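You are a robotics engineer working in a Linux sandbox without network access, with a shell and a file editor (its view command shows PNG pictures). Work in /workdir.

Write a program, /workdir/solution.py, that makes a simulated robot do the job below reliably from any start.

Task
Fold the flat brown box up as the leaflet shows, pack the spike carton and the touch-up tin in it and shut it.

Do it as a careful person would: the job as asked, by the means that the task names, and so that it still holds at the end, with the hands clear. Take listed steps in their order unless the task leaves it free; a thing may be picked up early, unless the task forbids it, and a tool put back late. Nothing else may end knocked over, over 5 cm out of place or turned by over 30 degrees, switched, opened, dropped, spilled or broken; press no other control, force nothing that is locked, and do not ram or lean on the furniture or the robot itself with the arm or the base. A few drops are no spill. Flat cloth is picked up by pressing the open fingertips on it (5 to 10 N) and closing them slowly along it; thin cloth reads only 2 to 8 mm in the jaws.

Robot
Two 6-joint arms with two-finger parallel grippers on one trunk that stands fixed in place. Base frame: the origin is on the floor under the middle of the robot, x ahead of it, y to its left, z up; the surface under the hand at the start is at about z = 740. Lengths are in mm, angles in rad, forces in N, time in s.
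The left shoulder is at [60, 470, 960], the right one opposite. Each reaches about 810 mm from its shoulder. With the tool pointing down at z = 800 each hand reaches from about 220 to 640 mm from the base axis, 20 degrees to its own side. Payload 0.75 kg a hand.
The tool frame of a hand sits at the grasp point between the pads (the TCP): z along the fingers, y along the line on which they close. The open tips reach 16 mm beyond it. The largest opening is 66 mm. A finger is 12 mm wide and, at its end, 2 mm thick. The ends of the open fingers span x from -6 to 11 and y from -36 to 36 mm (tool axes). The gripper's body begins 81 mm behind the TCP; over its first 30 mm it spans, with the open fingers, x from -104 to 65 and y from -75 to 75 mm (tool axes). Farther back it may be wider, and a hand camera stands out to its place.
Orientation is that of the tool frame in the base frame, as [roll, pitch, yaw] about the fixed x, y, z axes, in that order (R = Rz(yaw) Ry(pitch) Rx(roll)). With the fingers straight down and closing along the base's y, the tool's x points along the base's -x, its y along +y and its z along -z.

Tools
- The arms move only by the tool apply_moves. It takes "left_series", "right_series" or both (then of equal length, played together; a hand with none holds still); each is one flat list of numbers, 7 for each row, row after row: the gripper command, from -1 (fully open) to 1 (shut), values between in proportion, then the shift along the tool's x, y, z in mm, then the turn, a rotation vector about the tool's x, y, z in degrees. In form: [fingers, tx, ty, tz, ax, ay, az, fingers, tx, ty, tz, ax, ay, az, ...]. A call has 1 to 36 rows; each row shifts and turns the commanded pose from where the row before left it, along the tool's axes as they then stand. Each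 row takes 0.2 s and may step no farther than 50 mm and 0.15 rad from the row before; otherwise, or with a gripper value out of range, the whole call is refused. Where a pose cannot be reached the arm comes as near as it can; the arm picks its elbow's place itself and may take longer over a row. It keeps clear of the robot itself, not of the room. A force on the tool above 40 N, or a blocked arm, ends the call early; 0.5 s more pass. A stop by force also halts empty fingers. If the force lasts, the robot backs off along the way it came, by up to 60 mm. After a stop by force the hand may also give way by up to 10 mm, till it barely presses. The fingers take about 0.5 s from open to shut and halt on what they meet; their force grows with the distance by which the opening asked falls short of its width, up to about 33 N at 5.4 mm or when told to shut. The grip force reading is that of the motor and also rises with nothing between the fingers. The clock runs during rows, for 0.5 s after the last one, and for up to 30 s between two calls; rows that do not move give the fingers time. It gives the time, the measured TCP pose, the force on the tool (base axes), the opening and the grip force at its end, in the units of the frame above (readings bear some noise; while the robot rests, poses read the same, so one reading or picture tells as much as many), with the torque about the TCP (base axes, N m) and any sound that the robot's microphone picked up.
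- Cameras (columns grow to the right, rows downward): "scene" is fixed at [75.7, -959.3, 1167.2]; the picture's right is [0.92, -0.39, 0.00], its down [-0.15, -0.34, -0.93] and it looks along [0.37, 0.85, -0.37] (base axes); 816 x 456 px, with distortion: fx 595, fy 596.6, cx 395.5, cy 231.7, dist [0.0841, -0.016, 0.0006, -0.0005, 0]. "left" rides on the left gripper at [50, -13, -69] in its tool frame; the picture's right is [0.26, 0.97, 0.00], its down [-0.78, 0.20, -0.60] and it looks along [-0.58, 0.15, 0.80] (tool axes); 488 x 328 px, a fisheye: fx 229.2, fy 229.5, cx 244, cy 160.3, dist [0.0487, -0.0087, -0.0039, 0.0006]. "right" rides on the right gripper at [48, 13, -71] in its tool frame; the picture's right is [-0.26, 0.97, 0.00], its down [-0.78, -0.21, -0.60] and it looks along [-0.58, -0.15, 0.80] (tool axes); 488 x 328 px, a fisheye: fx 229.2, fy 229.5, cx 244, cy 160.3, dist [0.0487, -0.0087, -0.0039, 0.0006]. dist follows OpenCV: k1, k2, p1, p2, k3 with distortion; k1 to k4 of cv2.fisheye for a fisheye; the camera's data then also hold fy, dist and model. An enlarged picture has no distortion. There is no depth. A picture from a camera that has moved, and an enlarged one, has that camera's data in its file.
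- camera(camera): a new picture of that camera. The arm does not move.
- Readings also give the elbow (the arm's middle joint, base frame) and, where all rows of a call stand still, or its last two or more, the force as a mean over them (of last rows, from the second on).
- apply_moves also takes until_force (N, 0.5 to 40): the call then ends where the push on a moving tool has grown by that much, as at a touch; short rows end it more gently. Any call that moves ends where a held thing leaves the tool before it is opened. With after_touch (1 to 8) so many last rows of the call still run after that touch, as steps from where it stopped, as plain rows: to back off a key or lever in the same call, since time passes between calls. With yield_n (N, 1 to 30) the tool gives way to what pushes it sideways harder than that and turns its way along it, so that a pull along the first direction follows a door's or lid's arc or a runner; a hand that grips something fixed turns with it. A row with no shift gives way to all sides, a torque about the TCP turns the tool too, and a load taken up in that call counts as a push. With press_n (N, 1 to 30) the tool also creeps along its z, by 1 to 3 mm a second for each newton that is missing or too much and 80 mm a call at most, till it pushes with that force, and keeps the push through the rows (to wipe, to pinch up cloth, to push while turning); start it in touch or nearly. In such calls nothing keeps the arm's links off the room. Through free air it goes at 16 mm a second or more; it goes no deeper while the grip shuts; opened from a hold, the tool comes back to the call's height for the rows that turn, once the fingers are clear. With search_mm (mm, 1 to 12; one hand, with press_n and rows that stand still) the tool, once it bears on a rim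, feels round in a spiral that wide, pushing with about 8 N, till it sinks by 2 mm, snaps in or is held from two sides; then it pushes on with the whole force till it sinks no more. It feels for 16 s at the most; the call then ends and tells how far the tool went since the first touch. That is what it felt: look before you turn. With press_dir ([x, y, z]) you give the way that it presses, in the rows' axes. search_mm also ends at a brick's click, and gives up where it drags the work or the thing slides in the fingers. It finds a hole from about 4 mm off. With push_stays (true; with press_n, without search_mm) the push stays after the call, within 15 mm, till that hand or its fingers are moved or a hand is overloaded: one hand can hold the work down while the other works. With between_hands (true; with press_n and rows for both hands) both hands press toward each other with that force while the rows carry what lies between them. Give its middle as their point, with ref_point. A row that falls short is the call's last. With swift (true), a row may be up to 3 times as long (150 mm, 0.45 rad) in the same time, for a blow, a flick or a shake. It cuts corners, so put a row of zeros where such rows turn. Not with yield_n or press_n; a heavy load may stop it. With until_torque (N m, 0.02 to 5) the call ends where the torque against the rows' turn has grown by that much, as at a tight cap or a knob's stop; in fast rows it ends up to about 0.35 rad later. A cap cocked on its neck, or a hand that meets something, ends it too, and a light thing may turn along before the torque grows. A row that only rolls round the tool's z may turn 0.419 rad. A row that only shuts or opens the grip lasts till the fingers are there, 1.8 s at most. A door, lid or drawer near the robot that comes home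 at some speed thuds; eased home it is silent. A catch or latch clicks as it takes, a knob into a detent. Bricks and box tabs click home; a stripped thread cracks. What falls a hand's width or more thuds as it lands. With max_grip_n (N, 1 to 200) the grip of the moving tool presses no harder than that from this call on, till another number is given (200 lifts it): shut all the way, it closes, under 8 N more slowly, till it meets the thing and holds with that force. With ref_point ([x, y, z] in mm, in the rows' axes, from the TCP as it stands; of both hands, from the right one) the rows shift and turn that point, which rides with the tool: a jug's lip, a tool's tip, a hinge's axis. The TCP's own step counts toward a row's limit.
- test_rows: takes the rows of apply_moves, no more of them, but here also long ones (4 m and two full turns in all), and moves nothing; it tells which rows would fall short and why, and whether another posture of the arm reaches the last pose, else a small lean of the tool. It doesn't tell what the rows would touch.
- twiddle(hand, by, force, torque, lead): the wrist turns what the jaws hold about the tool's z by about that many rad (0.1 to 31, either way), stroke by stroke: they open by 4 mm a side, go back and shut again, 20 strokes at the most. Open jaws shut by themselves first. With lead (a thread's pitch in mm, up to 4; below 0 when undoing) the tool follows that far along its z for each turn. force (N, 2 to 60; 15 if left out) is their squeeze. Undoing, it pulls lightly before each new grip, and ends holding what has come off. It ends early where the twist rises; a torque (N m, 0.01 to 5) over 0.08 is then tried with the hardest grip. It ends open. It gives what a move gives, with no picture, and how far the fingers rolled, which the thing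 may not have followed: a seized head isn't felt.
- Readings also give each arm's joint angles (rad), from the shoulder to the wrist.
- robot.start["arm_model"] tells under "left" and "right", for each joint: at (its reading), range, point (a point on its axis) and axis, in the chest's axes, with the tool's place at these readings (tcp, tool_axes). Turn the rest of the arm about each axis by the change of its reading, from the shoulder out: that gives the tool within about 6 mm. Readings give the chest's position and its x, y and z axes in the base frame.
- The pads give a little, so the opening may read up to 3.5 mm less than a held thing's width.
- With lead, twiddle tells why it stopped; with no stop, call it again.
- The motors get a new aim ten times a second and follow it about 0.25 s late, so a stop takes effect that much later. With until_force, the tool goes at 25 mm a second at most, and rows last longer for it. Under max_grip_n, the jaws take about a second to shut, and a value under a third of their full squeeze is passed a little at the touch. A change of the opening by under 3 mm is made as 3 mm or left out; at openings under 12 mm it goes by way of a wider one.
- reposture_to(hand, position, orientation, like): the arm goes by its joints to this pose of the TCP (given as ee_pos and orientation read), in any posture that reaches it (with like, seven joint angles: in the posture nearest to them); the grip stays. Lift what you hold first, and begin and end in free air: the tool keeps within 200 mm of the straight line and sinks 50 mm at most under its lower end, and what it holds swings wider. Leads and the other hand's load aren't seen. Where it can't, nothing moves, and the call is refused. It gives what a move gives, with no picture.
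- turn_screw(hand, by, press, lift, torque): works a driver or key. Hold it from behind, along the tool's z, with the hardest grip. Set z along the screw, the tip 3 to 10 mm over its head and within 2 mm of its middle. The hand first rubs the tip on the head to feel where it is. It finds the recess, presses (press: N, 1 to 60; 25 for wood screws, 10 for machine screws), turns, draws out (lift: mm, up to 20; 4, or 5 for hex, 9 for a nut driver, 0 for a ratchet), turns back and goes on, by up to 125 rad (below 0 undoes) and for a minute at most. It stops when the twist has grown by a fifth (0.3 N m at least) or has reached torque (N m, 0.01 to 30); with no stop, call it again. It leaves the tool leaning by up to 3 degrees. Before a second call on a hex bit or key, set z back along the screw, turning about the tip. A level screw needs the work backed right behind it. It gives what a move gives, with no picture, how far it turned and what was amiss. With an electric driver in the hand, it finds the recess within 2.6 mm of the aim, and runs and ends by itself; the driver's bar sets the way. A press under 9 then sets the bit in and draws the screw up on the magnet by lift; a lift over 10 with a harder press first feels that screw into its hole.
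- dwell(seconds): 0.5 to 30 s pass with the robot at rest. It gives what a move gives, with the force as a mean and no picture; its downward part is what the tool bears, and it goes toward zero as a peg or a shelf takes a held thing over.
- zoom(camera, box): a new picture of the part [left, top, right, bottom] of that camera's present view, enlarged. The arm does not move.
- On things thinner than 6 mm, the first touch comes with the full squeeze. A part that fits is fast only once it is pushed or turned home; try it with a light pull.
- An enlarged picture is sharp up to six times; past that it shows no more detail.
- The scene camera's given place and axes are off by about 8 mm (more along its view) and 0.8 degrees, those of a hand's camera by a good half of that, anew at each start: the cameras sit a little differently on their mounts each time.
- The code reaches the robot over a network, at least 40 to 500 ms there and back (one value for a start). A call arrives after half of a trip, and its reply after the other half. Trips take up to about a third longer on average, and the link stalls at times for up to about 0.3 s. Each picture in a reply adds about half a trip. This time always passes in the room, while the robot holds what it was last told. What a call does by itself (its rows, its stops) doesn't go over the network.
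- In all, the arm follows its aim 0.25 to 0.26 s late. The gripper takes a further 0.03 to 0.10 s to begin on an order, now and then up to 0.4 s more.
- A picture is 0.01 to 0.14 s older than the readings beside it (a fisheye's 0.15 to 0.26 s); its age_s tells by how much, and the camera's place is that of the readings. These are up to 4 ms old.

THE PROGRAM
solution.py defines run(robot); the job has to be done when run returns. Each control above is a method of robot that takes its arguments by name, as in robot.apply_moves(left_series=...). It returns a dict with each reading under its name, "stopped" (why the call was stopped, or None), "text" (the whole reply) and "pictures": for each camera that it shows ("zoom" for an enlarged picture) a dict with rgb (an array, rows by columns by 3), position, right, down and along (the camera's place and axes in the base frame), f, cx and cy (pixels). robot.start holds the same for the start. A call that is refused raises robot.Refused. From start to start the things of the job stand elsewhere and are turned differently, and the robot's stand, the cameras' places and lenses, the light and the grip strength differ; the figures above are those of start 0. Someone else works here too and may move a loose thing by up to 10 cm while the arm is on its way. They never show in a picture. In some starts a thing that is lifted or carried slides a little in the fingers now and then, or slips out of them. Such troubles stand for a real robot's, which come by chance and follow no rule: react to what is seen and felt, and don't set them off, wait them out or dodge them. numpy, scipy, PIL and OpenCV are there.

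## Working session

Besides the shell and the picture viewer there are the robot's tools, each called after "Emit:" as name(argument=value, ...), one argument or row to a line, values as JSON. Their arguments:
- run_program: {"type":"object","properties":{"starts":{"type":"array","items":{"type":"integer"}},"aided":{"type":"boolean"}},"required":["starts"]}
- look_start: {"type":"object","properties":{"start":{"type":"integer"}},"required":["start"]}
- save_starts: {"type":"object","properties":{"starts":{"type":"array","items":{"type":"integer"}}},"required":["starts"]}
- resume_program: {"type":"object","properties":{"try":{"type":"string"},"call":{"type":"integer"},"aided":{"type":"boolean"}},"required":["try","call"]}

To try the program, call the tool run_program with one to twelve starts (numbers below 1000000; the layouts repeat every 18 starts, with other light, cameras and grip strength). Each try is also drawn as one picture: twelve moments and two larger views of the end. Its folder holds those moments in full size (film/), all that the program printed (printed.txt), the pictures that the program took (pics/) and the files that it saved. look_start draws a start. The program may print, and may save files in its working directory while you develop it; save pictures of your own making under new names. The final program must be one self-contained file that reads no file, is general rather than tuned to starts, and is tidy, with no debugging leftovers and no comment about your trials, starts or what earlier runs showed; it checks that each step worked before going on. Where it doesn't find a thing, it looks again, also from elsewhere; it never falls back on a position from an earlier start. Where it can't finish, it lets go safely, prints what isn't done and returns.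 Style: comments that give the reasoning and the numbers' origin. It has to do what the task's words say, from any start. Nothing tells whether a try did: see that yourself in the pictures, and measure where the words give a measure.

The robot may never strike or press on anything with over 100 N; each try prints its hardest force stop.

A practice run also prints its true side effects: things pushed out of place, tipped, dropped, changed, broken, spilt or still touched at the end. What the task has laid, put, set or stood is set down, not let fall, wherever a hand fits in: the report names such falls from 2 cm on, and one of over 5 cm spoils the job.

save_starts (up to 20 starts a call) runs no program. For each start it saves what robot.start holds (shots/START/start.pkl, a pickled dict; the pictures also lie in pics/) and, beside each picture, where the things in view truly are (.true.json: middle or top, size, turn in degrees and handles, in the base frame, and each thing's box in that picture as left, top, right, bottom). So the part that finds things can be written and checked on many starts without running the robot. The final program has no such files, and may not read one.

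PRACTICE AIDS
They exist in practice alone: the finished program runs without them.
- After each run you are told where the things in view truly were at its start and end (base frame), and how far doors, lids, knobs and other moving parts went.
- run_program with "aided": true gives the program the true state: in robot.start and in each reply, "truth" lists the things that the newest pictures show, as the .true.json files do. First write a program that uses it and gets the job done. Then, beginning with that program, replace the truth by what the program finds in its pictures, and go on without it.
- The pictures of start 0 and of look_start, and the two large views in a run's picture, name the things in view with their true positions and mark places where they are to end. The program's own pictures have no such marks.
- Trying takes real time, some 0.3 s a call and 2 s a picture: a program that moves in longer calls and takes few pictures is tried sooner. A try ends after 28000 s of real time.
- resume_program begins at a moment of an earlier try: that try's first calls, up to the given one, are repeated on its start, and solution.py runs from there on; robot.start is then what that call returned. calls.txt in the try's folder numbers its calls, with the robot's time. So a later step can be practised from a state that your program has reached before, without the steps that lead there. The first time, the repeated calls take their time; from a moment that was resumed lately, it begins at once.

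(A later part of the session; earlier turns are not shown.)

Emit:
run_program(
  starts=[54,55,58,59,60,62,64,65,67,68,70,71],
  aided=true,
)

```text
start 54: the program ran to its end; ended at 1111 s after 540 calls; force stops 0; side effects: none; picture: runs/087_start54/film.png
truly, at the start (base frame, mm): flat brown box middle [348.0, -198.0, 742.0], turned -157.0 degrees; spike carton middle [417.0, 92.0, 750.0], turned 35.0 degrees; flat brown box inside top [349.0, -200.0, 743.0], turned -157.0 degrees; touch-up tin middle [304.0, 113.0, 750.0], turned -9.0 degrees; flat brown box back wall middle [391.0, -298.0, 742.0], turned to -0.1 degrees (shut 90.0, open 0.0); flat brown box right back ear middle [286.0, -341.0, 742.0], turned to -0.0 degrees (shut 90.0, open 0.0); flat brown box lid middle [431.0, -392.0, 741.0], turned to 0.1 degrees (shut 90.0, open 0.0); flat brown box right lid wing middle [338.0, -436.0, 741.0], turned to -0.0 degrees (shut 90.0, open 0.0); flat brown box right side middle [244.0, -242.0, 742.0], turned to -0.0 degrees (shut 90.0, open 0.0); flat brown box left back ear middle [494.0, -253.0, 742.0], turned to -0.0 degrees (shut 90.0, open 0.0); flat brown box inner wall middle [283.0, -44.0, 742.0], turned to 0.0 degrees (shut 90.0, open 0.0); flat brown box wall top middle [294.0, -71.0, 742.0], turned to -0.0 degrees (shut 90.0, open 0.0); flat brown box left lid wing middle [527.0, -356.0, 741.0], turned to -0.0 degrees (shut 90.0, open 0.0); flat brown box left side middle [453.0, -154.0, 742.0], turned to -0.0 degrees (shut 90.0, open 0.0); flat brown box front wall middle [306.0, -98.0, 742.0], turned to 0.0 degrees (shut 90.0, open 0.0); flat brown box left front ear middle [410.0, -55.0, 742.0], turned to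 -0.0 degrees (shut 90.0, open 0.0)
truly, at the end (base frame, mm): flat brown box middle [403.0, 23.0, 741.0], turned -177.0 degrees; flat brown box wall top middle [399.0, 101.0, 794.0], turned to 90.7 degrees (shut 90.0, open 0.0); blue spike middle [501.0, -555.0, 785.0], turned -90.0 degrees; flat brown box front wall middle [399.0, 105.0, 768.0], turned to 89.5 degrees (shut 90.0, open 0.0); flat brown box right front ear middle [342.0, 99.0, 768.0], turned to 89.6 degrees (shut 90.0, open 0.0); flat brown box inner wall middle [399.0, 98.0, 768.0], turned to 88.5 degrees (shut 90.0, open 0.0); blue spike middle [551.0, -555.0, 785.0], turned -90.0 degrees; flat brown box back wall middle [407.0, -60.0, 768.0], turned to 87.8 degrees (shut 90.0, open 0.0); blue spike middle [603.0, -555.0, 785.0], turned -90.0 degrees; drilled block middle [578.0, -555.0, 760.0], turned -90.0 degrees; flat brown box lid middle [403.0, 16.0, 791.0], turned to 94.7 degrees (shut 90.0, open 0.0); flat brown box right side middle [316.0, 19.0, 768.0], turned to 89.7 degrees (shut 90.0, open 0.0); flat brown box right lid wing middle [324.0, 15.0, 771.0], turned to 98.3 degrees (shut 90.0, open 0.0); flat brown box left side middle [489.0, 27.0, 768.0], turned to 89.7 degrees (shut 90.0, open 0.0); blue spike middle [657.0, -555.0, 785.0], turned -90.0 degrees; leaflet middle [759.0, -157.0, 873.0], turned -77.0 degrees
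truly, parts that move: flat brown box back wall turns from 90 (shut) to 0 (open) degrees: -0.1 at the start, -1.6 to 90.5 on the way, 87.8 at the end; flat brown box right back ear turns from 90 (shut) to 0 (open) degrees: -0 at the start, -78.4 to 140.5 on the way, 89.5 at the end; flat brown box lid turns from 90 (shut) to 0 (open) degrees: 0.1 at the start, -1.1 to 94.7 on the way, 94.7 at the end; flat brown box right lid wing turns from 90 (shut) to 0 (open) degrees: -0 at the start, -0 to 172 on the way, 98.3 at the end; flat brown box right side turns from 90 (shut) to 0 (open) degrees: -0 at the start, -0 to 161 on the way, 89.7 at the end; flat brown box left back ear turns from 90 (shut) to 0 (open) degrees: -0 at the start, -78.2 to 139.2 on the way, 89.5 at the end; flat brown box inner wall turns from 90 (shut) to 0 (open) degrees: 0 at the start, 0 to 109.6 on the way, 88.5 at the end; flat brown box wall top turns from 90 (shut) to 0 (open) degrees: -0 at the start, -0.1 to 98.4 on the way, 90.7 at the end

start 55: the program ran to its end; ended at 1259 s after 566 calls; force stops 0; side effects: none; picture: runs/087_start55/film.png
truly, at the start (base frame, mm): flat brown box middle [442.0, -162.0, 741.0], turned -18.0 degrees; spike carton middle [582.0, 164.0, 752.0], turned -159.0 degrees; flat brown box inside top [443.0, -161.0, 743.0], turned -18.0 degrees; touch-up tin middle [325.0, 137.0, 750.0], turned 159.0 degrees; flat brown box left side middle [335.0, -127.0, 741.0], turned to -0.0 degrees (shut 90.0, open 0.0); flat brown box left front ear middle [301.0, -229.0, 741.0], turned to -0.0 degrees (shut 90.0, open 0.0); flat brown box left back ear middle [368.0, -25.0, 741.0], turned to 0.0 degrees (shut 90.0, open 0.0);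 flat brown box front wall middle [408.0, -265.0, 741.0], turned to -0.0 degrees (shut 90.0, open 0.0); flat brown box left lid wing middle [412.0, 74.0, 741.0], turned to 0.0 degrees (shut 90.0, open 0.0); flat brown box back wall middle [476.0, -59.0, 741.0], turned to 0.0 degrees (shut 90.0, open 0.0); flat brown box wall top middle [399.0, -293.0, 741.0], turned to 0.0 degrees (shut 90.0, open 0.0); flat brown box inner wall middle [390.0, -321.0, 741.0], turned to 0.0 degrees (shut 90.0, open 0.0); flat brown box lid middle [508.0, 39.0, 741.0], turned to 0.0 degrees (shut 90.0, open 0.0); flat brown box right side middle [550.0, -197.0, 741.0], turned to 0.0 degrees (shut 90.0, open 0.0); flat brown box lid flap middle [539.0, 132.0, 741.0], turned to -0.0 degrees (shut 90.0, open 0.0); flat brown box right front ear middle [516.0, -300.0, 741.0], turned to 0.0 degrees (shut 90.0, open 0.0)
truly, at the end (base frame, mm): flat brown box middle [399.0, -26.0, 741.0], turned -2.0 degrees; flat brown box wall top middle [396.0, -104.0, 794.0], turned to 90.7 degrees (shut 90.0, open 0.0); flat brown box front wall middle [396.0, -108.0, 768.0], turned to 89.5 degrees (shut 90.0, open 0.0); flat brown box inner wall middle [396.0, -100.0, 768.0], turned to 88.6 degrees (shut 90.0, open 0.0); blue spike middle [551.0, -555.0, 785.0], turned -90.0 degrees; flat brown box back wall middle [402.0, 57.0, 768.0], turned to 87.8 degrees (shut 90.0, open 0.0); flat brown box left back ear middle [344.0, 55.0, 768.0], turned to 89.5 degrees (shut 90.0, open 0.0); flat brown box lid middle [399.0, -19.0, 791.0], turned to 94.5 degrees (shut 90.0, open 0.0); flat brown box left side middle [312.0, -23.0, 768.0], turned to 89.7 degrees (shut 90.0, open 0.0); flat brown box left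 lid wing middle [320.0, -19.0, 771.0], turned to 98.4 degrees (shut 90.0, open 0.0); blue spike middle [601.0, -555.0, 785.0], turned -90.0 degrees; flat brown box right side middle [485.0, -29.0, 768.0], turned to 89.7 degrees (shut 90.0, open 0.0); drilled block middle [628.0, -555.0, 760.0], turned -90.0 degrees; blue spike middle [653.0, -555.0, 785.0], turned -90.0 degrees; blue spike middle [707.0, -555.0, 785.0], turned -90.0 degrees
truly, parts that move: flat brown box left side turns from 90 (shut) to 0 (open) degrees: -0 at the start, -0 to 160.6 on the way, 89.7 at the end; flat brown box left front ear turns from 90 (shut) to 0 (open) degrees: -0 at the start, -76.8 to 140 on the way, 89.6 at the end; flat brown box left back ear turns from 90 (shut) to 0 (open) degrees: 0 at the start, -76.7 to 140.9 on the way, 89.5 at the end; flat brown box front wall turns from 90 (shut) to 0 (open) degrees: -0 at the start, -0 to 91.3 on the way, 89.5 at the end; flat brown box left lid wing turns from 90 (shut) to 0 (open) degrees: 0 at the start, 0 to 172 on the way, 98.4 at the end; flat brown box back wall turns from 90 (shut) to 0 (open) degrees: 0 at the start, -1.7 to 90.5 on the way, 87.8 at the end; flat brown box wall top turns from 90 (shut) to 0 (open) degrees: 0 at the start, 0 to 98.4 on the way, 90.7 at the end; flat brown box inner wall turns from 90 (shut) to 0 (open) degrees: 0 at the start, -0.1 to 110.1 on the way, 88.6 at the end

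start 58: the program ran to its end; ended at 1148 s after 549 calls; force stops 0; side effects: none; picture: runs/087_start58/film.png
truly, at the start (base frame, mm): flat brown box middle [428.0, -48.0, 741.0], turned 39.0 degrees; spike carton middle [625.0, 221.0, 750.0], turned 93.0 degrees; flat brown box inside top [427.0, -47.0, 743.0], turned 39.0 degrees; touch-up tin middle [354.0, 295.0, 750.0], turned -46.0 degrees; flat brown box left side middle [340.0, -119.0, 741.0], turned to -0.0 degrees (shut 90.0, open 0.0); flat brown box left back ear middle [273.0, -35.0, 741.0], turned to 0.0 degrees (shut 90.0, open 0.0); flat brown box back wall middle [360.0, 36.0, 741.0], turned to -0.0 degrees (shut 90.0, open 0.0); flat brown box left front ear middle [407.0, -203.0, 741.0], turned to -0.0 degrees (shut 90.0, open 0.0); flat brown box front wall middle [496.0, -133.0, 741.0], turned to -0.0 degrees (shut 90.0, open 0.0); flat brown box left lid wing middle [214.0, 55.0, 741.0], turned to 0.0 degrees (shut 90.0, open 0.0); flat brown box wall top middle [515.0, -156.0, 741.0], turned to -0.0 degrees (shut 90.0, open 0.0); flat brown box right side middle [516.0, 22.0, 741.0], turned to -0.0 degrees (shut 90.0, open 0.0); flat brown box lid middle [296.0, 116.0, 741.0], turned to 0.0 degrees (shut 90.0, open 0.0); flat brown box right back ear middle [449.0, 106.0, 741.0], turned to 0.0 degrees (shut 90.0, open 0.0); flat brown box inner wall middle [533.0, -179.0, 741.0], turned to -0.0 degrees (shut 90.0, open 0.0); flat brown box right front ear middle [584.0, -62.0, 741.0], turned to -0.0 degrees (shut 90.0, open 0.0)
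truly, at the end (base frame, mm): blue spike middle [501.0, -405.0, 785.0], turned -90.0 degrees; blue spike middle [551.0, -405.0, 785.0], turned -90.0 degrees; blue spike middle [603.0, -405.0, 785.0], turned -90.0 degrees; flat brown box wall top middle [398.0, -101.0, 794.0], turned to 90.5 degrees (shut 90.0, open 0.0); drilled block middle [578.0, -405.0, 760.0], turned -90.0 degrees; flat brown box front wall middle [398.0, -104.0, 768.0], turned to 89.5 degrees (shut 90.0, open 0.0); flat brown box inner wall middle [398.0, -97.0, 768.0], turned to 88.7 degrees (shut 90.0, open 0.0); blue spike middle [657.0, -405.0, 785.0], turned -90.0 degrees; flat brown box back wall middle [409.0, 60.0, 768.0], turned to 87.8 degrees (shut 90.0, open 0.0); flat brown box left back ear middle [352.0, 60.0, 768.0], turned to 89.5 degrees (shut 90.0, open 0.0); flat brown box lid middle [404.0, -15.0, 791.0], turned to 94.5 degrees (shut 90.0, open 0.0); flat brown box left side middle [317.0, -16.0, 768.0], turned to 89.7 degrees (shut 90.0, open 0.0); flat brown box left lid wing middle [325.0, -12.0, 771.0], turned to 98.4 degrees (shut 90.0, open 0.0); flat brown box right side middle [490.0, -28.0, 768.0], turned to 89.7 degrees (shut 90.0, open 0.0); short shutter middle [548.0, -700.0, 806.0], turned -90.0 degrees
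truly, parts that move: flat brown box left side turns from 90 (shut) to 0 (open) degrees: -0 at the start, -0 to 160.7 on the way, 89.7 at the end; flat brown box left back ear turns from 90 (shut) to 0 (open) degrees: 0 at the start, -77.1 to 141.1 on the way, 89.5 at the end; flat brown box back wall turns from 90 (shut) to 0 (open) degrees: -0 at the start, -1.6 to 90.5 on the way, 87.8 at the end; flat brown box left front ear turns from 90 (shut) to 0 (open) degrees: -0 at the start, -77.1 to 139.7 on the way, 89.6 at the end; flat brown box front wall turns from 90 (shut) to 0 (open) degrees: -0 at the start, -0.1 to 90.7 on the way, 89.5 at the end; flat brown box left lid wing turns from 90 (shut) to 0 (open) degrees: 0 at the start, 0 to 172 on the way, 98.4 at the end; flat brown box wall top turns from 90 (shut) to 0 (open) degrees: -0 at the start, -0.2 to 98.6 on the way, 90.5 at the end; flat brown box right side turns from 90 (shut) to 0 (open) degrees: -0 at the start, -0 to 161.2 on the way, 89.7 at the end

start 59: the program ran to its end; ended at 1068 s after 517 calls; force stops 0; side effects: none; picture: runs/087_start59/film.png
truly, at the start (base frame, mm): flat brown box middle [474.0, -116.0, 742.0], turned -177.0 degrees; spike carton middle [405.0, 150.0, 750.0], turned -43.0 degrees; flat brown box inside top [474.0, -118.0, 743.0], turned -177.0 degrees; touch-up tin middle [600.0, 105.0, 750.0], turned -175.0 degrees; flat brown box right side middle [361.0, -122.0, 742.0], turned to -0.0 degrees (shut 90.0, open 0.0); flat brown box right front ear middle [356.0, -14.0, 742.0], turned to -0.0 degrees (shut 90.0, open 0.0); flat brown box right back ear middle [366.0, -229.0, 742.0], turned to -0.0 degrees (shut 90.0, open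 0.0); flat brown box front wall middle [469.0, -8.0, 742.0], turned to 0.0 degrees (shut 90.0, open 0.0); flat brown box back wall middle [479.0, -224.0, 742.0], turned to -0.1 degrees (shut 90.0, open 0.0); flat brown box wall top middle [467.0, 22.0, 742.0], turned to -0.0 degrees (shut 90.0, open 0.0); flat brown box right lid wing middle [382.0, -335.0, 741.0], turned to -0.0 degrees (shut 90.0, open 0.0); flat brown box inner wall middle [466.0, 51.0, 742.0], turned to 0.0 degrees (shut 90.0, open 0.0)
truly, at the end (base frame, mm): flat brown box middle [411.0, 19.0, 741.0], turned -178.0 degrees; blue spike middle [501.0, -505.0, 785.0], turned -90.0 degrees; blue spike middle [551.0, -505.0, 785.0], turned -90.0 degrees; flat brown box wall top middle [409.0, 98.0, 795.0], turned to 87.5 degrees (shut 90.0, open 0.0); flat brown box front wall middle [408.0, 101.0, 768.0], turned to 89.5 degrees (shut 90.0, open 0.0); flat brown box right front ear middle [351.0, 96.0, 768.0], turned to 89.6 degrees (shut 90.0, open 0.0); blue spike middle [603.0, -505.0, 785.0], turned -90.0 degrees; flat brown box inner wall middle [409.0, 94.0, 769.0], turned to 91.7 degrees (shut 90.0, open 0.0); drilled block middle [578.0, -505.0, 760.0], turned -90.0 degrees; flat brown box back wall middle [414.0, -63.0, 768.0], turned to 87.8 degrees (shut 90.0, open 0.0); blue spike middle [657.0, -505.0, 785.0], turned -90.0 degrees; flat brown box lid middle [411.0, 12.0, 791.0], turned to 94.5 degrees (shut 90.0, open 0.0); flat brown box right side middle [325.0, 16.0, 768.0], turned to 89.7 degrees (shut 90.0, open 0.0); flat brown box right lid wing middle [332.0, 12.0, 771.0], turned to 97.9 degrees (shut 90.0, open 0.0); flat brown box left side middle [498.0, 22.0, 768.0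], turned to 89.7 degrees (shut 90.0, open 0.0)
truly, parts that move: flat brown box right side turns from 90 (shut) to 0 (open) degrees: -0 at the start, -0 to 160.7 on the way, 89.7 at the end; flat brown box right front ear turns from 90 (shut) to 0 (open) degrees: -0 at the start, -77.2 to 137.4 on the way, 89.6 at the end; flat brown box right back ear turns from 90 (shut) to 0 (open) degrees: -0 at the start, -77.2 to 141.3 on the way, 89.5 at the end; flat brown box front wall turns from 90 (shut) to 0 (open) degrees: 0 at the start, 0 to 92.4 on the way, 89.5 at the end; flat brown box back wall turns from 90 (shut) to 0 (open) degrees: -0.1 at the start, -1.7 to 90.5 on the way, 87.8 at the end; flat brown box wall top turns from 90 (shut) to 0 (open) degrees: -0 at the start, -0.1 to 97.4 on the way, 87.5 at the end; flat brown box right lid wing turns from 90 (shut) to 0 (open) degrees: -0 at the start, -0 to 172 on the way, 97.9 at the end; flat brown box inner wall turns from 90 (shut) to 0 (open) degrees: 0 at the start, 0 to 109.8 on the way, 91.7 at the end

start 60: the program ran to its end; ended at 1163 s after 529 calls; force stops 0; side effects: none; picture: runs/087_start60/film.png
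truly, at the start (base frame, mm): flat brown box middle [457.0, -54.0, 742.0], turned 17.0 degrees; spike carton middle [315.0, 187.0, 753.0], turned -82.0 degrees; flat brown box inside top [456.0, -52.0, 743.0], turned 17.0 degrees; touch-up tin middle [631.0, 266.0, 750.0], turned 34.0 degrees; flat brown box left side middle [348.0, -86.0, 741.0], turned to 0.0 degrees (shut 90.0, open 0.0); flat brown box left back ear middle [318.0, 17.0, 741.0], turned to 0.0 degrees (shut 90.0, open 0.0); flat brown box left front ear middle [379.0, -189.0, 741.0], turned to 0.0 degrees (shut 90.0, open 0.0); flat brown box left lid wing middle [298.0, 123.0, 741.0], turned to 0.0 degrees (shut 90.0, open 0.0); flat brown box back wall middle [426.0, 50.0, 741.0], turned to -0.0 degrees (shut 90.0, open 0.0); flat brown box lid middle [397.0, 149.0, 741.0], turned to 0.0 degrees (shut 90.0, open 0.0); flat brown box front wall middle [488.0, -158.0, 741.0], turned to 0.0 degrees (shut 90.0, open 0.0); flat brown box lid flap middle [369.0, 243.0, 741.0], turned to 0.0 degrees (shut 90.0, open 0.0); flat brown box wall top middle [496.0, -186.0, 741.0], turned to 0.0 degrees (shut 90.0, open 0.0); flat brown box inner wall middle [504.0, -214.0, 741.0], turned to 0.0 degrees (shut 90.0, open 0.0); flat brown box right lid wing middle [494.0, 181.0, 741.0], turned to 0.0 degrees (shut 90.0, open 0.0); flat brown box right side middle [565.0, -22.0, 742.0], turned to -0.0 degrees (shut 90.0, open 0.0)
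truly, at the end (base frame, mm): flat brown box middle [400.0, -30.0, 741.0], turned 1.0 degrees; blue spike middle [551.0, -455.0, 785.0], turned -90.0 degrees; flat brown box wall top middle [402.0, -109.0, 795.0], turned to 90.4 degrees (shut 90.0, open 0.0); flat brown box front wall middle [402.0, -112.0, 768.0], turned to 89.5 degrees (shut 90.0, open 0.0); flat brown box inner wall middle [402.0, -105.0, 768.0], turned to 88.8 degrees (shut 90.0, open 0.0); blue spike middle [601.0, -455.0, 785.0], turned -90.0 degrees; flat brown box back wall middle [399.0, 52.0, 768.0], turned to 87.8 degrees (shut 90.0, open 0.0); flat brown box left back ear middle [341.0, 47.0, 768.0], turned to 89.5 degrees (shut 90.0, open 0.0); drilled block middle [628.0, -455.0, 760.0], turned -90.0 degrees; blue spike middle [653.0, -455.0, 785.0], turned -90.0 degrees; flat brown box lid middle [400.0, -23.0, 791.0], turned to 94.6 degrees (shut 90.0, open 0.0); flat brown box left side middle [314.0, -32.0, 768.0], turned to 89.7 degrees (shut 90.0, open 0.0); flat brown box left lid wing middle [321.0, -28.0, 771.0], turned to 98.5 degrees (shut 90.0, open 0.0); flat brown box right side middle [487.0, -28.0, 768.0], turned to 89.7 degrees (shut 90.0, open 0.0); blue spike middle [707.0, -455.0, 785.0], turned -90.0 degrees
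truly, parts that move: flat brown box left side turns from 90 (shut) to 0 (open) degrees: 0 at the start, 0 to 160.9 on the way, 89.7 at the end; flat brown box left back ear turns from 90 (shut) to 0 (open) degrees: 0 at the start, -77.7 to 141.3 on the way, 89.5 at the end; flat brown box left front ear turns from 90 (shut) to 0 (open) degrees: 0 at the start, -77.8 to 138.6 on the way, 89.6 at the end; flat brown box left lid wing turns from 90 (shut) to 0 (open) degrees: 0 at the start, 0 to 172 on the way, 98.5 at the end; flat brown box back wall turns from 90 (shut) to 0 (open) degrees: -0 at the start, -1.7 to 90.5 on the way, 87.8 at the end; flat brown box lid turns from 90 (shut) to 0 (open) degrees: 0 at the start, -1.3 to 94.7 on the way, 94.6 at the end; flat brown box front wall turns from 90 (shut) to 0 (open) degrees: 0 at the start, 0 to 90.7 on the way, 89.5 at the end; flat brown box lid flap turns from 90 (shut) to 0 (open) degrees: 0 at the start, 0 to 120 on the way, 85.1 at the end

start 62: the program ran to its end; ended at 1288 s after 579 calls; force stops 0; side effects: none; picture: runs/087_start62/film.png
truly, at the start (base frame, mm): flat brown box middle [413.0, -267.0, 742.0], turned 44.0 degrees; spike carton middle [475.0, 124.0, 750.0], turned 147.0 degrees; flat brown box inside top [412.0, -266.0, 743.0], turned 44.0 degrees; touch-up tin middle [355.0, 104.0, 750.0], turned -42.0 degrees; flat brown box front wall middle [489.0, -345.0, 742.0], turned to 0.0 degrees (shut 90.0, open 0.0); flat brown box wall top middle [510.0, -366.0, 742.0], turned to -0.0 degrees (shut 90.0, open 0.0); flat brown box inner wall middle [530.0, -387.0, 742.0], turned to 0.0 degrees (shut 90.0, open 0.0); flat brown box right front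 ear middle [569.0, -265.0, 742.0], turned to -0.0 degrees (shut 90.0, open 0.0); flat brown box left front ear middle [408.0, -423.0, 742.0], turned to -0.0 degrees (shut 90.0, open 0.0); flat brown box right side middle [494.0, -188.0, 742.0], turned to -0.0 degrees (shut 90.0, open 0.0); flat brown box left side middle [332.0, -346.0, 742.0], turned to -0.0 degrees (shut 90.0, open 0.0); flat brown box back wall middle [338.0, -190.0, 742.0], turned to -0.1 degrees (shut 90.0, open 0.0); flat brown box right lid wing middle [337.0, -42.0, 741.0], turned to -0.0 degrees (shut 90.0, open 0.0); flat brown box right back ear middle [419.0, -111.0, 742.0], turned to -0.0 degrees (shut 90.0, open 0.0); flat brown box left back ear middle [257.0, -269.0, 742.0], turned to -0.0 degrees (shut 90.0, open 0.0); flat brown box lid middle [266.0, -116.0, 741.0], turned to 0.1 degrees (shut 90.0, open 0.0)
truly, at the end (base frame, mm): flat brown box middle [404.0, -8.0, 741.0], turned 1.0 degrees; flat brown box wall top middle [405.0, -87.0, 795.0], turned to 89.5 degrees (shut 90.0, open 0.0); flat brown box front wall middle [405.0, -90.0, 768.0], turned to 89.5 degrees (shut 90.0, open 0.0); flat brown box inner wall middle [405.0, -83.0, 768.0], turned to 89.7 degrees (shut 90.0, open 0.0); flat brown box back wall middle [402.0, 74.0, 768.0], turned to 87.8 degrees (shut 90.0, open 0.0); flat brown box left back ear middle [345.0, 69.0, 768.0], turned to 89.5 degrees (shut 90.0, open 0.0); blue spike middle [501.0, -605.0, 785.0], turned -90.0 degrees; blue spike middle [551.0, -605.0, 785.0], turned -90.0 degrees; flat brown box lid middle [404.0, -1.0, 791.0], turned to 94.5 degrees (shut 90.0, open 0.0); flat brown box left side middle [317.0, -10.0, 768.0], turned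 to 89.7 degrees (shut 90.0, open 0.0); flat brown box left lid wing middle [324.0, -5.0, 771.0], turned to 98.2 degrees (shut 90.0, open 0.0); flat brown box right side middle [490.0, -7.0, 768.0], turned to 89.7 degrees (shut 90.0, open 0.0); blue spike middle [603.0, -605.0, 785.0], turned -90.0 degrees; drilled block middle [578.0, -605.0, 760.0], turned -90.0 degrees; blue spike middle [657.0, -605.0, 785.0], turned -90.0 degrees
truly, parts that move: flat brown box front wall turns from 90 (shut) to 0 (open) degrees: 0 at the start, 0 to 90.8 on the way, 89.5 at the end; flat brown box wall top turns from 90 (shut) to 0 (open) degrees: -0 at the start, -0 to 98.5 on the way, 89.5 at the end; flat brown box inner wall turns from 90 (shut) to 0 (open) degrees: 0 at the start, -0.1 to 109.5 on the way, 89.7 at the end; flat brown box right front ear turns from 90 (shut) to 0 (open) degrees: -0 at the start, -78.7 to 139.7 on the way, 89.6 at the end; flat brown box left front ear turns from 90 (shut) to 0 (open) degrees: -0 at the start, -72.2 to 140 on the way, 89.6 at the end; flat brown box right side turns from 90 (shut) to 0 (open) degrees: -0 at the start, -0 to 161.1 on the way, 89.7 at the end; flat brown box left side turns from 90 (shut) to 0 (open) degrees: -0 at the start, -0 to 159.4 on the way, 89.7 at the end; flat brown box back wall turns from 90 (shut) to 0 (open) degrees: -0.1 at the start, -1.5 to 90.5 on the way, 87.8 at the end

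start 64: the program ran to its end; ended at 1303 s after 561 calls; force stops 0; side effects: none; picture: runs/087_start64/film.png
truly, at the start (base frame, mm): flat brown box middle [515.0, -238.0, 742.0], turned 2.0 degrees; spike carton middle [329.0, 101.0, 750.0], turned 56.0 degrees; flat brown box inside top [514.0, -236.0, 743.0], turned 2.0 degrees; touch-up tin middle [479.0, 228.0, 750.0], turned 146.0 degrees; flat brown box left side middle [401.0, -242.0, 742.0], turned to -0.0 degrees (shut 90.0, open 0.0); flat brown box left front ear middle [406.0, -350.0, 742.0], turned to -0.0 degrees (shut 90.0, open 0.0); flat brown box front wall middle [519.0, -346.0, 742.0], turned to 0.0 degrees (shut 90.0, open 0.0); flat brown box wall top middle [520.0, -376.0, 742.0], turned to -0.0 degrees (shut 90.0, open 0.0); flat brown box inner wall middle [521.0, -405.0, 742.0], turned to 0.0 degrees (shut 90.0, open 0.0); flat brown box left back ear middle [397.0, -135.0, 742.0], turned to -0.0 degrees (shut 90.0, open 0.0); flat brown box back wall middle [510.0, -129.0, 742.0], turned to -0.1 degrees (shut 90.0, open 0.0); flat brown box left lid wing middle [403.0, -27.0, 741.0], turned to -0.0 degrees (shut 90.0, open 0.0); flat brown box right side middle [628.0, -233.0, 742.0], turned to -0.0 degrees (shut 90.0, open 0.0); flat brown box right front ear middle [632.0, -340.0, 742.0], turned to -0.0 degrees (shut 90.0, open 0.0); flat brown box lid flap middle [502.0, 72.0, 741.0], turned to -0.0 degrees (shut 90.0, open 0.0); blue spike middle [601.0, -505.0, 785.0], turned -90.0 degrees
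truly, at the end (base frame, mm): flat brown box middle [409.0, -25.0, 741.0], turned -2.0 degrees; flat brown box wall top middle [405.0, -103.0, 795.0], turned to 90.2 degrees (shut 90.0, open 0.0); flat brown box front wall middle [405.0, -106.0, 768.0], turned to 89.5 degrees (shut 90.0, open 0.0); flat brown box inner wall middle [405.0, -99.0, 768.0], turned to 89.0 degrees (shut 90.0, open 0.0); blue spike middle [601.0, -505.0, 785.0], turned -90.0 degrees; flat brown box back wall middle [412.0, 58.0, 768.0], turned to 87.8 degrees (shut 90.0, open 0.0); flat brown box left back ear middle [355.0, 56.0, 768.0], turned to 89.5 degrees (shut 90.0, open 0.0); flat brown box lid middle [409.0, -18.0, 791.0], turned to 94.6 degrees (shut 90.0, open 0.0); flat brown box left side middle [322.0, -21.0, 768.0], turned to 89.7 degrees (shut 90.0, open 0.0); blue spike middle [651.0, -505.0, 785.0], turned -90.0 degrees; flat brown box left lid wing middle [330.0, -17.0, 771.0], turned to 98.3 degrees (shut 90.0, open 0.0); flat brown box right side middle [495.0, -28.0, 768.0], turned to 89.7 degrees (shut 90.0, open 0.0); drilled block middle [678.0, -505.0, 760.0], turned -90.0 degrees; blue spike middle [703.0, -505.0, 785.0], turned -90.0 degrees
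truly, parts that move: flat brown box left side turns from 90 (shut) to 0 (open) degrees: -0 at the start, -0 to 160.7 on the way, 89.7 at the end; flat brown box left front ear turns from 90 (shut) to 0 (open) degrees: -0 at the start, -77.1 to 139.8 on the way, 89.6 at the end; flat brown box front wall turns from 90 (shut) to 0 (open) degrees: 0 at the start, 0 to 90.7 on the way, 89.5 at the end; flat brown box wall top turns from 90 (shut) to 0 (open) degrees: -0 at the start, -0 to 98.4 on the way, 90.2 at the end; flat brown box inner wall turns from 90 (shut) to 0 (open) degrees: 0 at the start, 0 to 109.6 on the way, 89 at the end; flat brown box left back ear turns from 90 (shut) to 0 (open) degrees: -0 at the start, -77 to 141.4 on the way, 89.5 at the end; flat brown box back wall turns from 90 (shut) to 0 (open) degrees: -0.1 at the start, -1.7 to 90.5 on the way, 87.8 at the end; flat brown box left lid wing turns from 90 (shut) to 0 (open) degrees: -0 at the start, -0 to 172 on the way, 98.3 at the end

start 65: the program ran to its end; ended at 1309 s after 658 calls; force stops 0; side effects: none; picture: runs/087_start65/film.png
truly, at the start (base frame, mm): flat brown box middle [312.0, -172.0, 742.0], turned 7.0 degrees; spike carton middle [496.0, 125.0, 750.0], turned 173.0 degrees; flat brown box inside top [311.0, -170.0, 743.0], turned 7.0 degrees; touch-up tin middle [405.0, 221.0, 750.0], turned 28.0 degrees; flat brown box right lid wing middle [388.0, 53.0, 741.0], turned to -0.0 degrees (shut 90.0, open 0.0); flat brown box lid middle [286.0, 38.0, 741.0], turned to 0.1 degrees (shut 90.0, open 0.0); flat brown box lid flap middle [275.0, 135.0, 741.0], turned to -0.0 degrees (shut 90.0, open 0.0); flat brown box back wall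 middle [299.0, -65.0, 742.0], turned to -0.1 degrees (shut 90.0, open 0.0); flat brown box right back ear middle [411.0, -52.0, 742.0], turned to -0.0 degrees (shut 90.0, open 0.0); flat brown box right side middle [424.0, -158.0, 742.0], turned to -0.0 degrees (shut 90.0, open 0.0); flat brown box left lid wing middle [184.0, 29.0, 741.0], turned to -0.0 degrees (shut 90.0, open 0.0); flat brown box left side middle [199.0, -186.0, 742.0], turned to -0.0 degrees (shut 90.0, open 0.0); flat brown box front wall middle [325.0, -280.0, 742.0], turned to 0.0 degrees (shut 90.0, open 0.0); flat brown box left back ear middle [187.0, -79.0, 742.0], turned to -0.0 degrees (shut 90.0, open 0.0); flat brown box wall top middle [328.0, -309.0, 742.0], turned to -0.0 degrees (shut 90.0, open 0.0); flat brown box right front ear middle [437.0, -265.0, 742.0], turned to -0.0 degrees (shut 90.0, open 0.0)
truly, at the end (base frame, mm): flat brown box middle [404.0, -26.0, 741.0], turned -1.0 degrees; spike carton middle [489.0, 181.0, 750.0], turned 90.0 degrees; flat brown box inside top [404.0, -25.0, 743.0], turned -1.0 degrees; touch-up tin middle [658.0, 249.0, 750.0], turned -2.0 degrees; flat brown box lid flap middle [410.0, 233.0, 867.0], turned to 59.7 degrees (shut 90.0, open 0.0); flat brown box left lid wing middle [329.0, 161.0, 826.0], turned to 98.2 degrees (shut 90.0, open 0.0); flat brown box lid middle [408.0, 167.0, 807.0], turned to -1.1 degrees (shut 90.0, open 0.0); flat brown box right lid wing middle [486.0, 158.0, 826.0], turned to 100.2 degrees (shut 90.0, open 0.0); blue spike middle [501.0, -505.0, 785.0], turned -90.0 degrees; flat brown box wall top middle [402.0, -105.0, 795.0], turned to 88.5 degrees (shut 90.0, open 0.0); flat brown box front wall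 middle [402.0, -108.0, 768.0], turned to 89.5 degrees (shut 90.0, open 0.0); flat brown box inner wall middle [403.0, -101.0, 769.0], turned to 90.8 degrees (shut 90.0, open 0.0); blue spike middle [551.0, -505.0, 785.0], turned -90.0 degrees; flat brown box back wall middle [406.0, 78.0, 755.0], turned to 31.1 degrees (shut 90.0, open 0.0); flat brown box left back ear middle [348.0, 56.0, 768.0], turned to 83.8 degrees (shut 90.0, open 0.0); blue spike middle [603.0, -505.0, 785.0], turned -90.0 degrees
truly, parts that move: flat brown box right lid wing turns from 90 (shut) to 0 (open) degrees: -0 at the start, -0 to 172 on the way, 100.2 at the end; flat brown box lid turns from 90 (shut) to 0 (open) degrees: 0.1 at the start, -1.1 to 1.7 on the way, -1.1 at the end; flat brown box lid flap turns from 90 (shut) to 0 (open) degrees: -0 at the start, -0 to 106.8 on the way, 59.7 at the end; flat brown box back wall turns from 90 (shut) to 0 (open) degrees: -0.1 at the start, -1.7 to 87.1 on the way, 31.1 at the end; flat brown box right back ear turns from 90 (shut) to 0 (open) degrees: -0 at the start, -78.8 to 139 on the way, 83.8 at the end; flat brown box right side turns from 90 (shut) to 0 (open) degrees: -0 at the start, -0 to 161.1 on the way, 89.1 at the end; flat brown box left lid wing turns from 90 (shut) to 0 (open) degrees: -0 at the start, -0 to 172 on the way, 98.2 at the end; flat brown box left side turns from 90 (shut) to 0 (open) degrees: -0 at the start, -0 to 160.8 on the way, 89.1 at the end

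start 67: the program ran to its end; ended at 1408 s after 632 calls; force stops 0; side effects: none; picture: runs/087_start67/film.png
truly, at the start (base frame, mm): flat brown box middle [497.0, -245.0, 742.0], turned 162.0 degrees; spike carton middle [501.0, 64.0, 750.0], turned -11.0 degrees; flat brown box inside top [496.0, -246.0, 743.0], turned 162.0 degrees; touch-up tin middle [382.0, 119.0, 750.0], turned 70.0 degrees; flat brown box right front ear middle [423.0, -107.0, 742.0], turned to -0.0 degrees (shut 90.0, open 0.0); flat brown box right side middle [390.0, -209.0, 742.0], turned to -0.0 degrees (shut 90.0, open 0.0); flat brown box right back ear middle [356.0, -312.0, 742.0], turned to -0.0 degrees (shut 90.0, open 0.0); flat brown box inner wall middle [549.0, -86.0, 742.0], turned to 0.0 degrees (shut 90.0, open 0.0); flat brown box back wall middle [463.0, -348.0, 742.0], turned to -0.1 degrees (shut 90.0, open 0.0); flat brown box right lid wing middle [333.0, -417.0, 741.0], turned to -0.0 degrees (shut 90.0, open 0.0); flat brown box wall top middle [540.0, -114.0, 742.0], turned to -0.0 degrees (shut 90.0, open 0.0); flat brown box front wall middle [531.0, -142.0, 742.0], turned to 0.0 degrees (shut 90.0, open 0.0); flat brown box lid middle [431.0, -445.0, 741.0], turned to 0.1 degrees (shut 90.0, open 0.0); flat brown box left side middle [605.0, -280.0, 742.0], turned to -0.0 degrees (shut 90.0, open 0.0); flat brown box left back ear middle [571.0, -382.0, 742.0], turned to -0.0 degrees (shut 90.0, open 0.0); flat brown box lid flap middle [400.0, -539.0, 741.0], turned to -0.0 degrees (shut 90.0, open 0.0)
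truly, at the end (base frame, mm): flat brown box middle [400.0, 8.0, 741.0], turned -180.0 degrees; flat brown box wall top middle [399.0, 86.0, 794.0], turned to 90.5 degrees (shut 90.0, open 0.0); flat brown box front wall middle [399.0, 90.0, 768.0], turned to 89.5 degrees (shut 90.0, open 0.0); flat brown box right front ear middle [342.0, 86.0, 768.0], turned to 89.6 degrees (shut 90.0, open 0.0); flat brown box inner wall middle [399.0, 82.0, 768.0], turned to 88.7 degrees (shut 90.0, open 0.0); flat brown box back wall middle [401.0, -75.0, 768.0], turned to 87.8 degrees (shut 90.0, open 0.0); flat brown box lid middle [400.0, 1.0, 791.0], turned to 94.5 degrees (shut 90.0, open 0.0); blue spike middle [601.0, -605.0, 785.0], turned -90.0 degrees; flat brown box right side middle [313.0, 7.0, 768.0], turned to 89.7 degrees (shut 90.0, open 0.0); flat brown box right lid wing middle [321.0, 3.0, 771.0], turned to 98.6 degrees (shut 90.0, open 0.0); flat brown box left side middle [486.0, 9.0, 768.0], turned to 89.7 degrees (shut 90.0, open 0.0); blue spike middle [651.0, -605.0, 785.0], turned -90.0 degrees; drilled block middle [678.0, -605.0, 760.0], turned -90.0 degrees; blue spike middle [703.0, -605.0, 785.0], turned -90.0 degrees
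truly, parts that move: flat brown box right front ear turns from 90 (shut) to 0 (open) degrees: -0 at the start, -77.7 to 141.3 on the way, 89.6 at the end; flat brown box right side turns from 90 (shut) to 0 (open) degrees: -0 at the start, -0 to 160.8 on the way, 89.7 at the end; flat brown box right back ear turns from 90 (shut) to 0 (open) degrees: -0 at the start, -77.7 to 141.3 on the way, 89.5 at the end; flat brown box inner wall turns from 90 (shut) to 0 (open) degrees: 0 at the start, 0 to 109.3 on the way, 88.7 at the end; flat brown box back wall turns from 90 (shut) to 0 (open) degrees: -0.1 at the start, -1.6 to 90.5 on the way, 87.8 at the end; flat brown box right lid wing turns from 90 (shut) to 0 (open) degrees: -0 at the start, -0 to 172 on the way, 98.6 at the end; flat brown box wall top turns from 90 (shut) to 0 (open) degrees: -0 at the start, -0.2 to 98.6 on the way, 90.5 at the end; flat brown box front wall turns from 90 (shut) to 0 (open) degrees: 0 at the start, -0.1 to 91 on the way, 89.5 at the end

start 68: the program ran to its end; ended at 1143 s after 517 calls; force stops 0; side effects: none; picture: runs/087_start68/film.png
truly, at the start (base frame, mm): flat brown box middle [419.0, -67.0, 742.0], turned 175.0 degrees; spike carton middle [605.0, 207.0, 750.0], turned 147.0 degrees; flat brown box inside top [418.0, -69.0, 743.0], turned 175.0 degrees; touch-up tin middle [420.0, 229.0, 750.0], turned -140.0 degrees; flat brown box right back ear middle [297.0, -164.0, 742.0], turned to -0.0 degrees (shut 90.0, open 0.0); flat brown box right side middle [306.0, -57.0, 742.0], turned to -0.0 degrees (shut 90.0, open 0.0); flat brown box back wall middle [409.0, -175.0, 742.0], turned to -0.1 degrees (shut 90.0, open 0.0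); flat brown box inner wall middle [433.0, 100.0, 742.0], turned to 0.0 degrees (shut 90.0, open 0.0); flat brown box right lid wing middle [298.0, -272.0, 741.0], turned to -0.0 degrees (shut 90.0, open 0.0); flat brown box lid middle [400.0, -277.0, 741.0], turned to 0.1 degrees (shut 90.0, open 0.0); flat brown box right front ear middle [315.0, 50.0, 742.0], turned to -0.0 degrees (shut 90.0, open 0.0); flat brown box wall top middle [431.0, 71.0, 742.0], turned to -0.0 degrees (shut 90.0, open 0.0); flat brown box front wall middle [428.0, 41.0, 742.0], turned to 0.0 degrees (shut 90.0, open 0.0); flat brown box left back ear middle [522.0, -184.0, 742.0], turned to -0.0 degrees (shut 90.0, open 0.0); flat brown box left side middle [531.0, -77.0, 742.0], turned to -0.0 degrees (shut 90.0, open 0.0); flat brown box left lid wing middle [502.0, -290.0, 741.0], turned to -0.0 degrees (shut 90.0, open 0.0)
truly, at the end (base frame, mm): flat brown box middle [410.0, 19.0, 741.0], turned -179.0 degrees; blue spike middle [551.0, -455.0, 785.0], turned -90.0 degrees; blue spike middle [601.0, -455.0, 785.0], turned -90.0 degrees; flat brown box wall top middle [408.0, 98.0, 795.0], turned to 88.8 degrees (shut 90.0, open 0.0); flat brown box front wall middle [408.0, 101.0, 768.0], turned to 89.5 degrees (shut 90.0, open 0.0); flat brown box right front ear middle [351.0, 96.0, 768.0], turned to 89.6 degrees (shut 90.0, open 0.0); flat brown box inner wall middle [408.0, 94.0, 769.0], turned to 90.5 degrees (shut 90.0, open 0.0); drilled block middle [628.0, -455.0, 760.0], turned -90.0 degrees; blue spike middle [653.0, -455.0, 785.0], turned -90.0 degrees; flat brown box back wall middle [412.0, -63.0, 768.0], turned to 87.8 degrees (shut 90.0, open 0.0); flat brown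 box lid middle [410.0, 12.0, 791.0], turned to 94.5 degrees (shut 90.0, open 0.0); flat brown box right side middle [323.0, 17.0, 768.0], turned to 89.7 degrees (shut 90.0, open 0.0); flat brown box right lid wing middle [331.0, 13.0, 771.0], turned to 98.7 degrees (shut 90.0, open 0.0); blue spike middle [707.0, -455.0, 785.0], turned -90.0 degrees; flat brown box left side middle [496.0, 21.0, 768.0], turned to 89.7 degrees (shut 90.0, open 0.0)
truly, parts that move: flat brown box right back ear turns from 90 (shut) to 0 (open) degrees: -0 at the start, -77.3 to 140.1 on the way, 89.5 at the end; flat brown box right side turns from 90 (shut) to 0 (open) degrees: -0 at the start, -0 to 160.8 on the way, 89.7 at the end; flat brown box back wall turns from 90 (shut) to 0 (open) degrees: -0.1 at the start, -1.6 to 90.5 on the way, 87.8 at the end; flat brown box inner wall turns from 90 (shut) to 0 (open) degrees: 0 at the start, -0.9 to 109.3 on the way, 90.5 at the end; flat brown box right lid wing turns from 90 (shut) to 0 (open) degrees: -0 at the start, -0 to 172 on the way, 98.7 at the end; flat brown box lid turns from 90 (shut) to 0 (open) degrees: 0.1 at the start, -1 to 94.7 on the way, 94.5 at the end; flat brown box right front ear turns from 90 (shut) to 0 (open) degrees: -0 at the start, -77.4 to 140 on the way, 89.6 at the end; flat brown box wall top turns from 90 (shut) to 0 (open) degrees: -0 at the start, -0.7 to 98.6 on the way, 88.8 at the end

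start 70: the program ran to its end; ended at 1134 s after 541 calls; force stops 0; side effects: none; picture: runs/087_start70/film.png
truly, at the start (base frame, mm): flat brown box middle [546.0, -244.0, 741.0], turned 30.0 degrees; spike carton middle [340.0, 25.0, 753.0], turned -114.0 degrees; flat brown box inside top [545.0, -242.0, 743.0], turned 30.0 degrees; touch-up tin middle [454.0, 131.0, 750.0], turned -137.0 degrees; flat brown box lid flap middle [392.0, 25.0, 741.0], turned to -0.0 degrees (shut 90.0, open 0.0); flat brown box lid middle [441.0, -60.0, 742.0], turned to 0.0 degrees (shut 90.0, open 0.0); flat brown box left lid wing middle [351.0, -108.0, 742.0], turned to 0.0 degrees (shut 90.0, open 0.0); flat brown box right lid wing middle [528.0, -6.0, 742.0], turned to 0.0 degrees (shut 90.0, open 0.0); flat brown box left side middle [448.0, -300.0, 741.0], turned to 0.0 degrees (shut 90.0, open 0.0); flat brown box left front ear middle [502.0, -393.0, 742.0], turned to 0.0 degrees (shut 90.0, open 0.0); flat brown box left back ear middle [395.0, -206.0, 741.0], turned to 0.0 degrees (shut 90.0, open 0.0); flat brown box back wall middle [492.0, -150.0, 741.0], turned to -0.0 degrees (shut 90.0, open 0.0); flat brown box front wall middle [600.0, -338.0, 741.0], turned to -0.0 degrees (shut 90.0, open 0.0); flat brown box wall top middle [615.0, -363.0, 741.0], turned to 0.0 degrees (shut 90.0, open 0.0); flat brown box right back ear middle [591.0, -94.0, 741.0], turned to 0.0 degrees (shut 90.0, open 0.0); flat brown box inner wall middle [630.0, -389.0, 741.0], turned to 0.0 degrees (shut 90.0, open 0.0)
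truly, at the end (base frame, mm): flat brown box middle [407.0, -22.0, 741.0], turned -1.0 degrees; flat brown box wall top middle [405.0, -100.0, 795.0], turned to 89.1 degrees (shut 90.0, open 0.0); flat brown box front wall middle [405.0, -104.0, 768.0], turned to 89.5 degrees (shut 90.0, open 0.0); flat brown box inner wall middle [405.0, -97.0, 768.0], turned to 90.2 degrees (shut 90.0, open 0.0); blue spike middle [551.0, -555.0, 785.0], turned -90.0 degrees; flat brown box back wall middle [408.0, 61.0, 768.0], turned to 87.8 degrees (shut 90.0, open 0.0); flat brown box left back ear middle [350.0, 57.0, 768.0], turned to 89.5 degrees (shut 90.0, open 0.0); blue spike middle [601.0, -555.0, 785.0], turned -90.0 degrees; flat brown box lid middle [407.0, -15.0, 791.0], turned to 94.6 degrees (shut 90.0, open 0.0); flat brown box left side middle [320.0, -21.0, 768.0], turned to 89.7 degrees (shut 90.0, open 0.0); flat brown box left lid wing middle [327.0, -16.0, 771.0], turned to 97.9 degrees (shut 90.0, open 0.0); flat brown box right side middle [493.0, -23.0, 768.0], turned to 89.7 degrees (shut 90.0, open 0.0); drilled block middle [628.0, -555.0, 760.0], turned -90.0 degrees; blue spike middle [653.0, -555.0, 785.0], turned -90.0 degrees; blue spike middle [707.0, -555.0, 785.0], turned -90.0 degrees
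truly, parts that move: flat brown box lid flap turns from 90 (shut) to 0 (open) degrees: -0 at the start, -0.1 to 119.9 on the way, 85.2 at the end; flat brown box lid turns from 90 (shut) to 0 (open) degrees: 0 at the start, -1 to 94.7 on the way, 94.6 at the end; flat brown box left lid wing turns from 90 (shut) to 0 (open) degrees: 0 at the start, 0 to 172 on the way, 97.9 at the end; flat brown box right lid wing turns from 90 (shut) to 0 (open) degrees: 0 at the start, 0 to 172 on the way, 99.1 at the end; flat brown box left side turns from 90 (shut) to 0 (open) degrees: 0 at the start, 0 to 160.8 on the way, 89.7 at the end; flat brown box left front ear turns from 90 (shut) to 0 (open) degrees: 0 at the start, -77.7 to 138.4 on the way, 89.6 at the end; flat brown box left back ear turns from 90 (shut) to 0 (open) degrees: 0 at the start, -77.6 to 141 on the way, 89.5 at the end; flat brown box back wall turns from 90 (shut) to 0 (open) degrees: -0 at the start, -1.6 to 90.5 on the way, 87.8 at the end

start 71: the program ran to its end; ended at 1187 s after 608 calls; force stops 1, the hardest at 40 N; side effects: none; picture: runs/087_start71/film.png
truly, at the start (base frame, mm): flat brown box middle [482.0, -186.0, 742.0], turned 169.0 degrees; spike carton middle [564.0, 74.0, 750.0], turned 19.0 degrees; flat brown box inside top [482.0, -188.0, 743.0], turned 169.0 degrees; touch-up tin middle [375.0, 83.0, 750.0], turned 42.0 degrees; flat brown box right back ear middle [350.0, -270.0, 742.0], turned to -0.0 degrees (shut 90.0, open 0.0); flat brown box right side middle [371.0, -164.0, 742.0], turned to -0.0 degrees (shut 90.0, open 0.0); flat brown box right front ear middle [391.0, -59.0, 742.0], turned to -0.0 degrees (shut 90.0, open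 0.0); flat brown box back wall middle [461.0, -292.0, 742.0], turned to -0.1 degrees (shut 90.0, open 0.0); flat brown box right lid wing middle [341.0, -377.0, 741.0], turned to -0.0 degrees (shut 90.0, open 0.0); flat brown box inner wall middle [514.0, -21.0, 742.0], turned to 0.0 degrees (shut 90.0, open 0.0); flat brown box wall top middle [508.0, -50.0, 742.0], turned to -0.0 degrees (shut 90.0, open 0.0); flat brown box lid middle [442.0, -393.0, 741.0], turned to 0.1 degrees (shut 90.0, open 0.0); flat brown box front wall middle [502.0, -80.0, 742.0], turned to 0.0 degrees (shut 90.0, open 0.0); flat brown box left back ear middle [572.0, -313.0, 742.0], turned to -0.0 degrees (shut 90.0, open 0.0); flat brown box left side middle [593.0, -207.0, 742.0], turned to -0.0 degrees (shut 90.0, open 0.0); flat brown box left lid wing middle [542.0, -416.0, 741.0], turned to -0.0 degrees (shut 90.0, open 0.0)
truly, at the end (base frame, mm): flat brown box middle [411.0, 18.0, 741.0], turned -177.0 degrees; flat brown box wall top middle [407.0, 96.0, 795.0], turned to 90.3 degrees (shut 90.0, open 0.0); flat brown box front wall middle [407.0, 99.0, 768.0], turned to 89.5 degrees (shut 90.0, open 0.0); flat brown box right front ear middle [350.0, 93.0, 768.0], turned to 89.6 degrees (shut 90.0, open 0.0); flat brown box inner wall middle [407.0, 92.0, 768.0], turned to 88.9 degrees (shut 90.0, open 0.0); flat brown box back wall middle [415.0, -65.0, 768.0], turned to 87.8 degrees (shut 90.0, open 0.0); blue spike middle [551.0, -605.0, 785.0], turned -90.0 degrees; flat brown box lid middle [411.0, 11.0, 791.0], turned to 94.7 degrees (shut 90.0, open 0.0); blue spike middle [601.0, -605.0, 785.0], turned -90.0 degrees; flat brown box right side middle [325.0, 14.0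, 768.0], turned to 89.7 degrees (shut 90.0, open 0.0); flat brown box right lid wing middle [332.0, 9.0, 771.0], turned to 97.8 degrees (shut 90.0, open 0.0); flat brown box left side middle [498.0, 22.0, 768.0], turned to 89.7 degrees (shut 90.0, open 0.0); drilled block middle [628.0, -605.0, 760.0], turned -90.0 degrees; blue spike middle [653.0, -605.0, 785.0], turned -90.0 degrees; blue spike middle [707.0, -605.0, 785.0], turned -90.0 degrees
truly, parts that move: flat brown box right back ear turns from 90 (shut) to 0 (open) degrees: -0 at the start, -77.6 to 141.6 on the way, 89.5 at the end; flat brown box right side turns from 90 (shut) to 0 (open) degrees: -0 at the start, -0 to 160.8 on the way, 89.7 at the end; flat brown box right front ear turns from 90 (shut) to 0 (open) degrees: -0 at the start, -77.7 to 140 on the way, 89.6 at the end; flat brown box back wall turns from 90 (shut) to 0 (open) degrees: -0.1 at the start, -1.7 to 90.5 on the way, 87.8 at the end; flat brown box right lid wing turns from 90 (shut) to 0 (open) degrees: -0 at the start, -0 to 172 on the way, 97.8 at the end; flat brown box inner wall turns from 90 (shut) to 0 (open) degrees: 0 at the start, 0 to 109.7 on the way, 88.9 at the end; flat brown box wall top turns from 90 (shut) to 0 (open) degrees: -0 at the start, -0.1 to 98.4 on the way, 90.3 at the end; flat brown box lid turns from 90 (shut) to 0 (open) degrees: 0.1 at the start, -1.6 to 94.7 on the way, 94.7 at the end
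```

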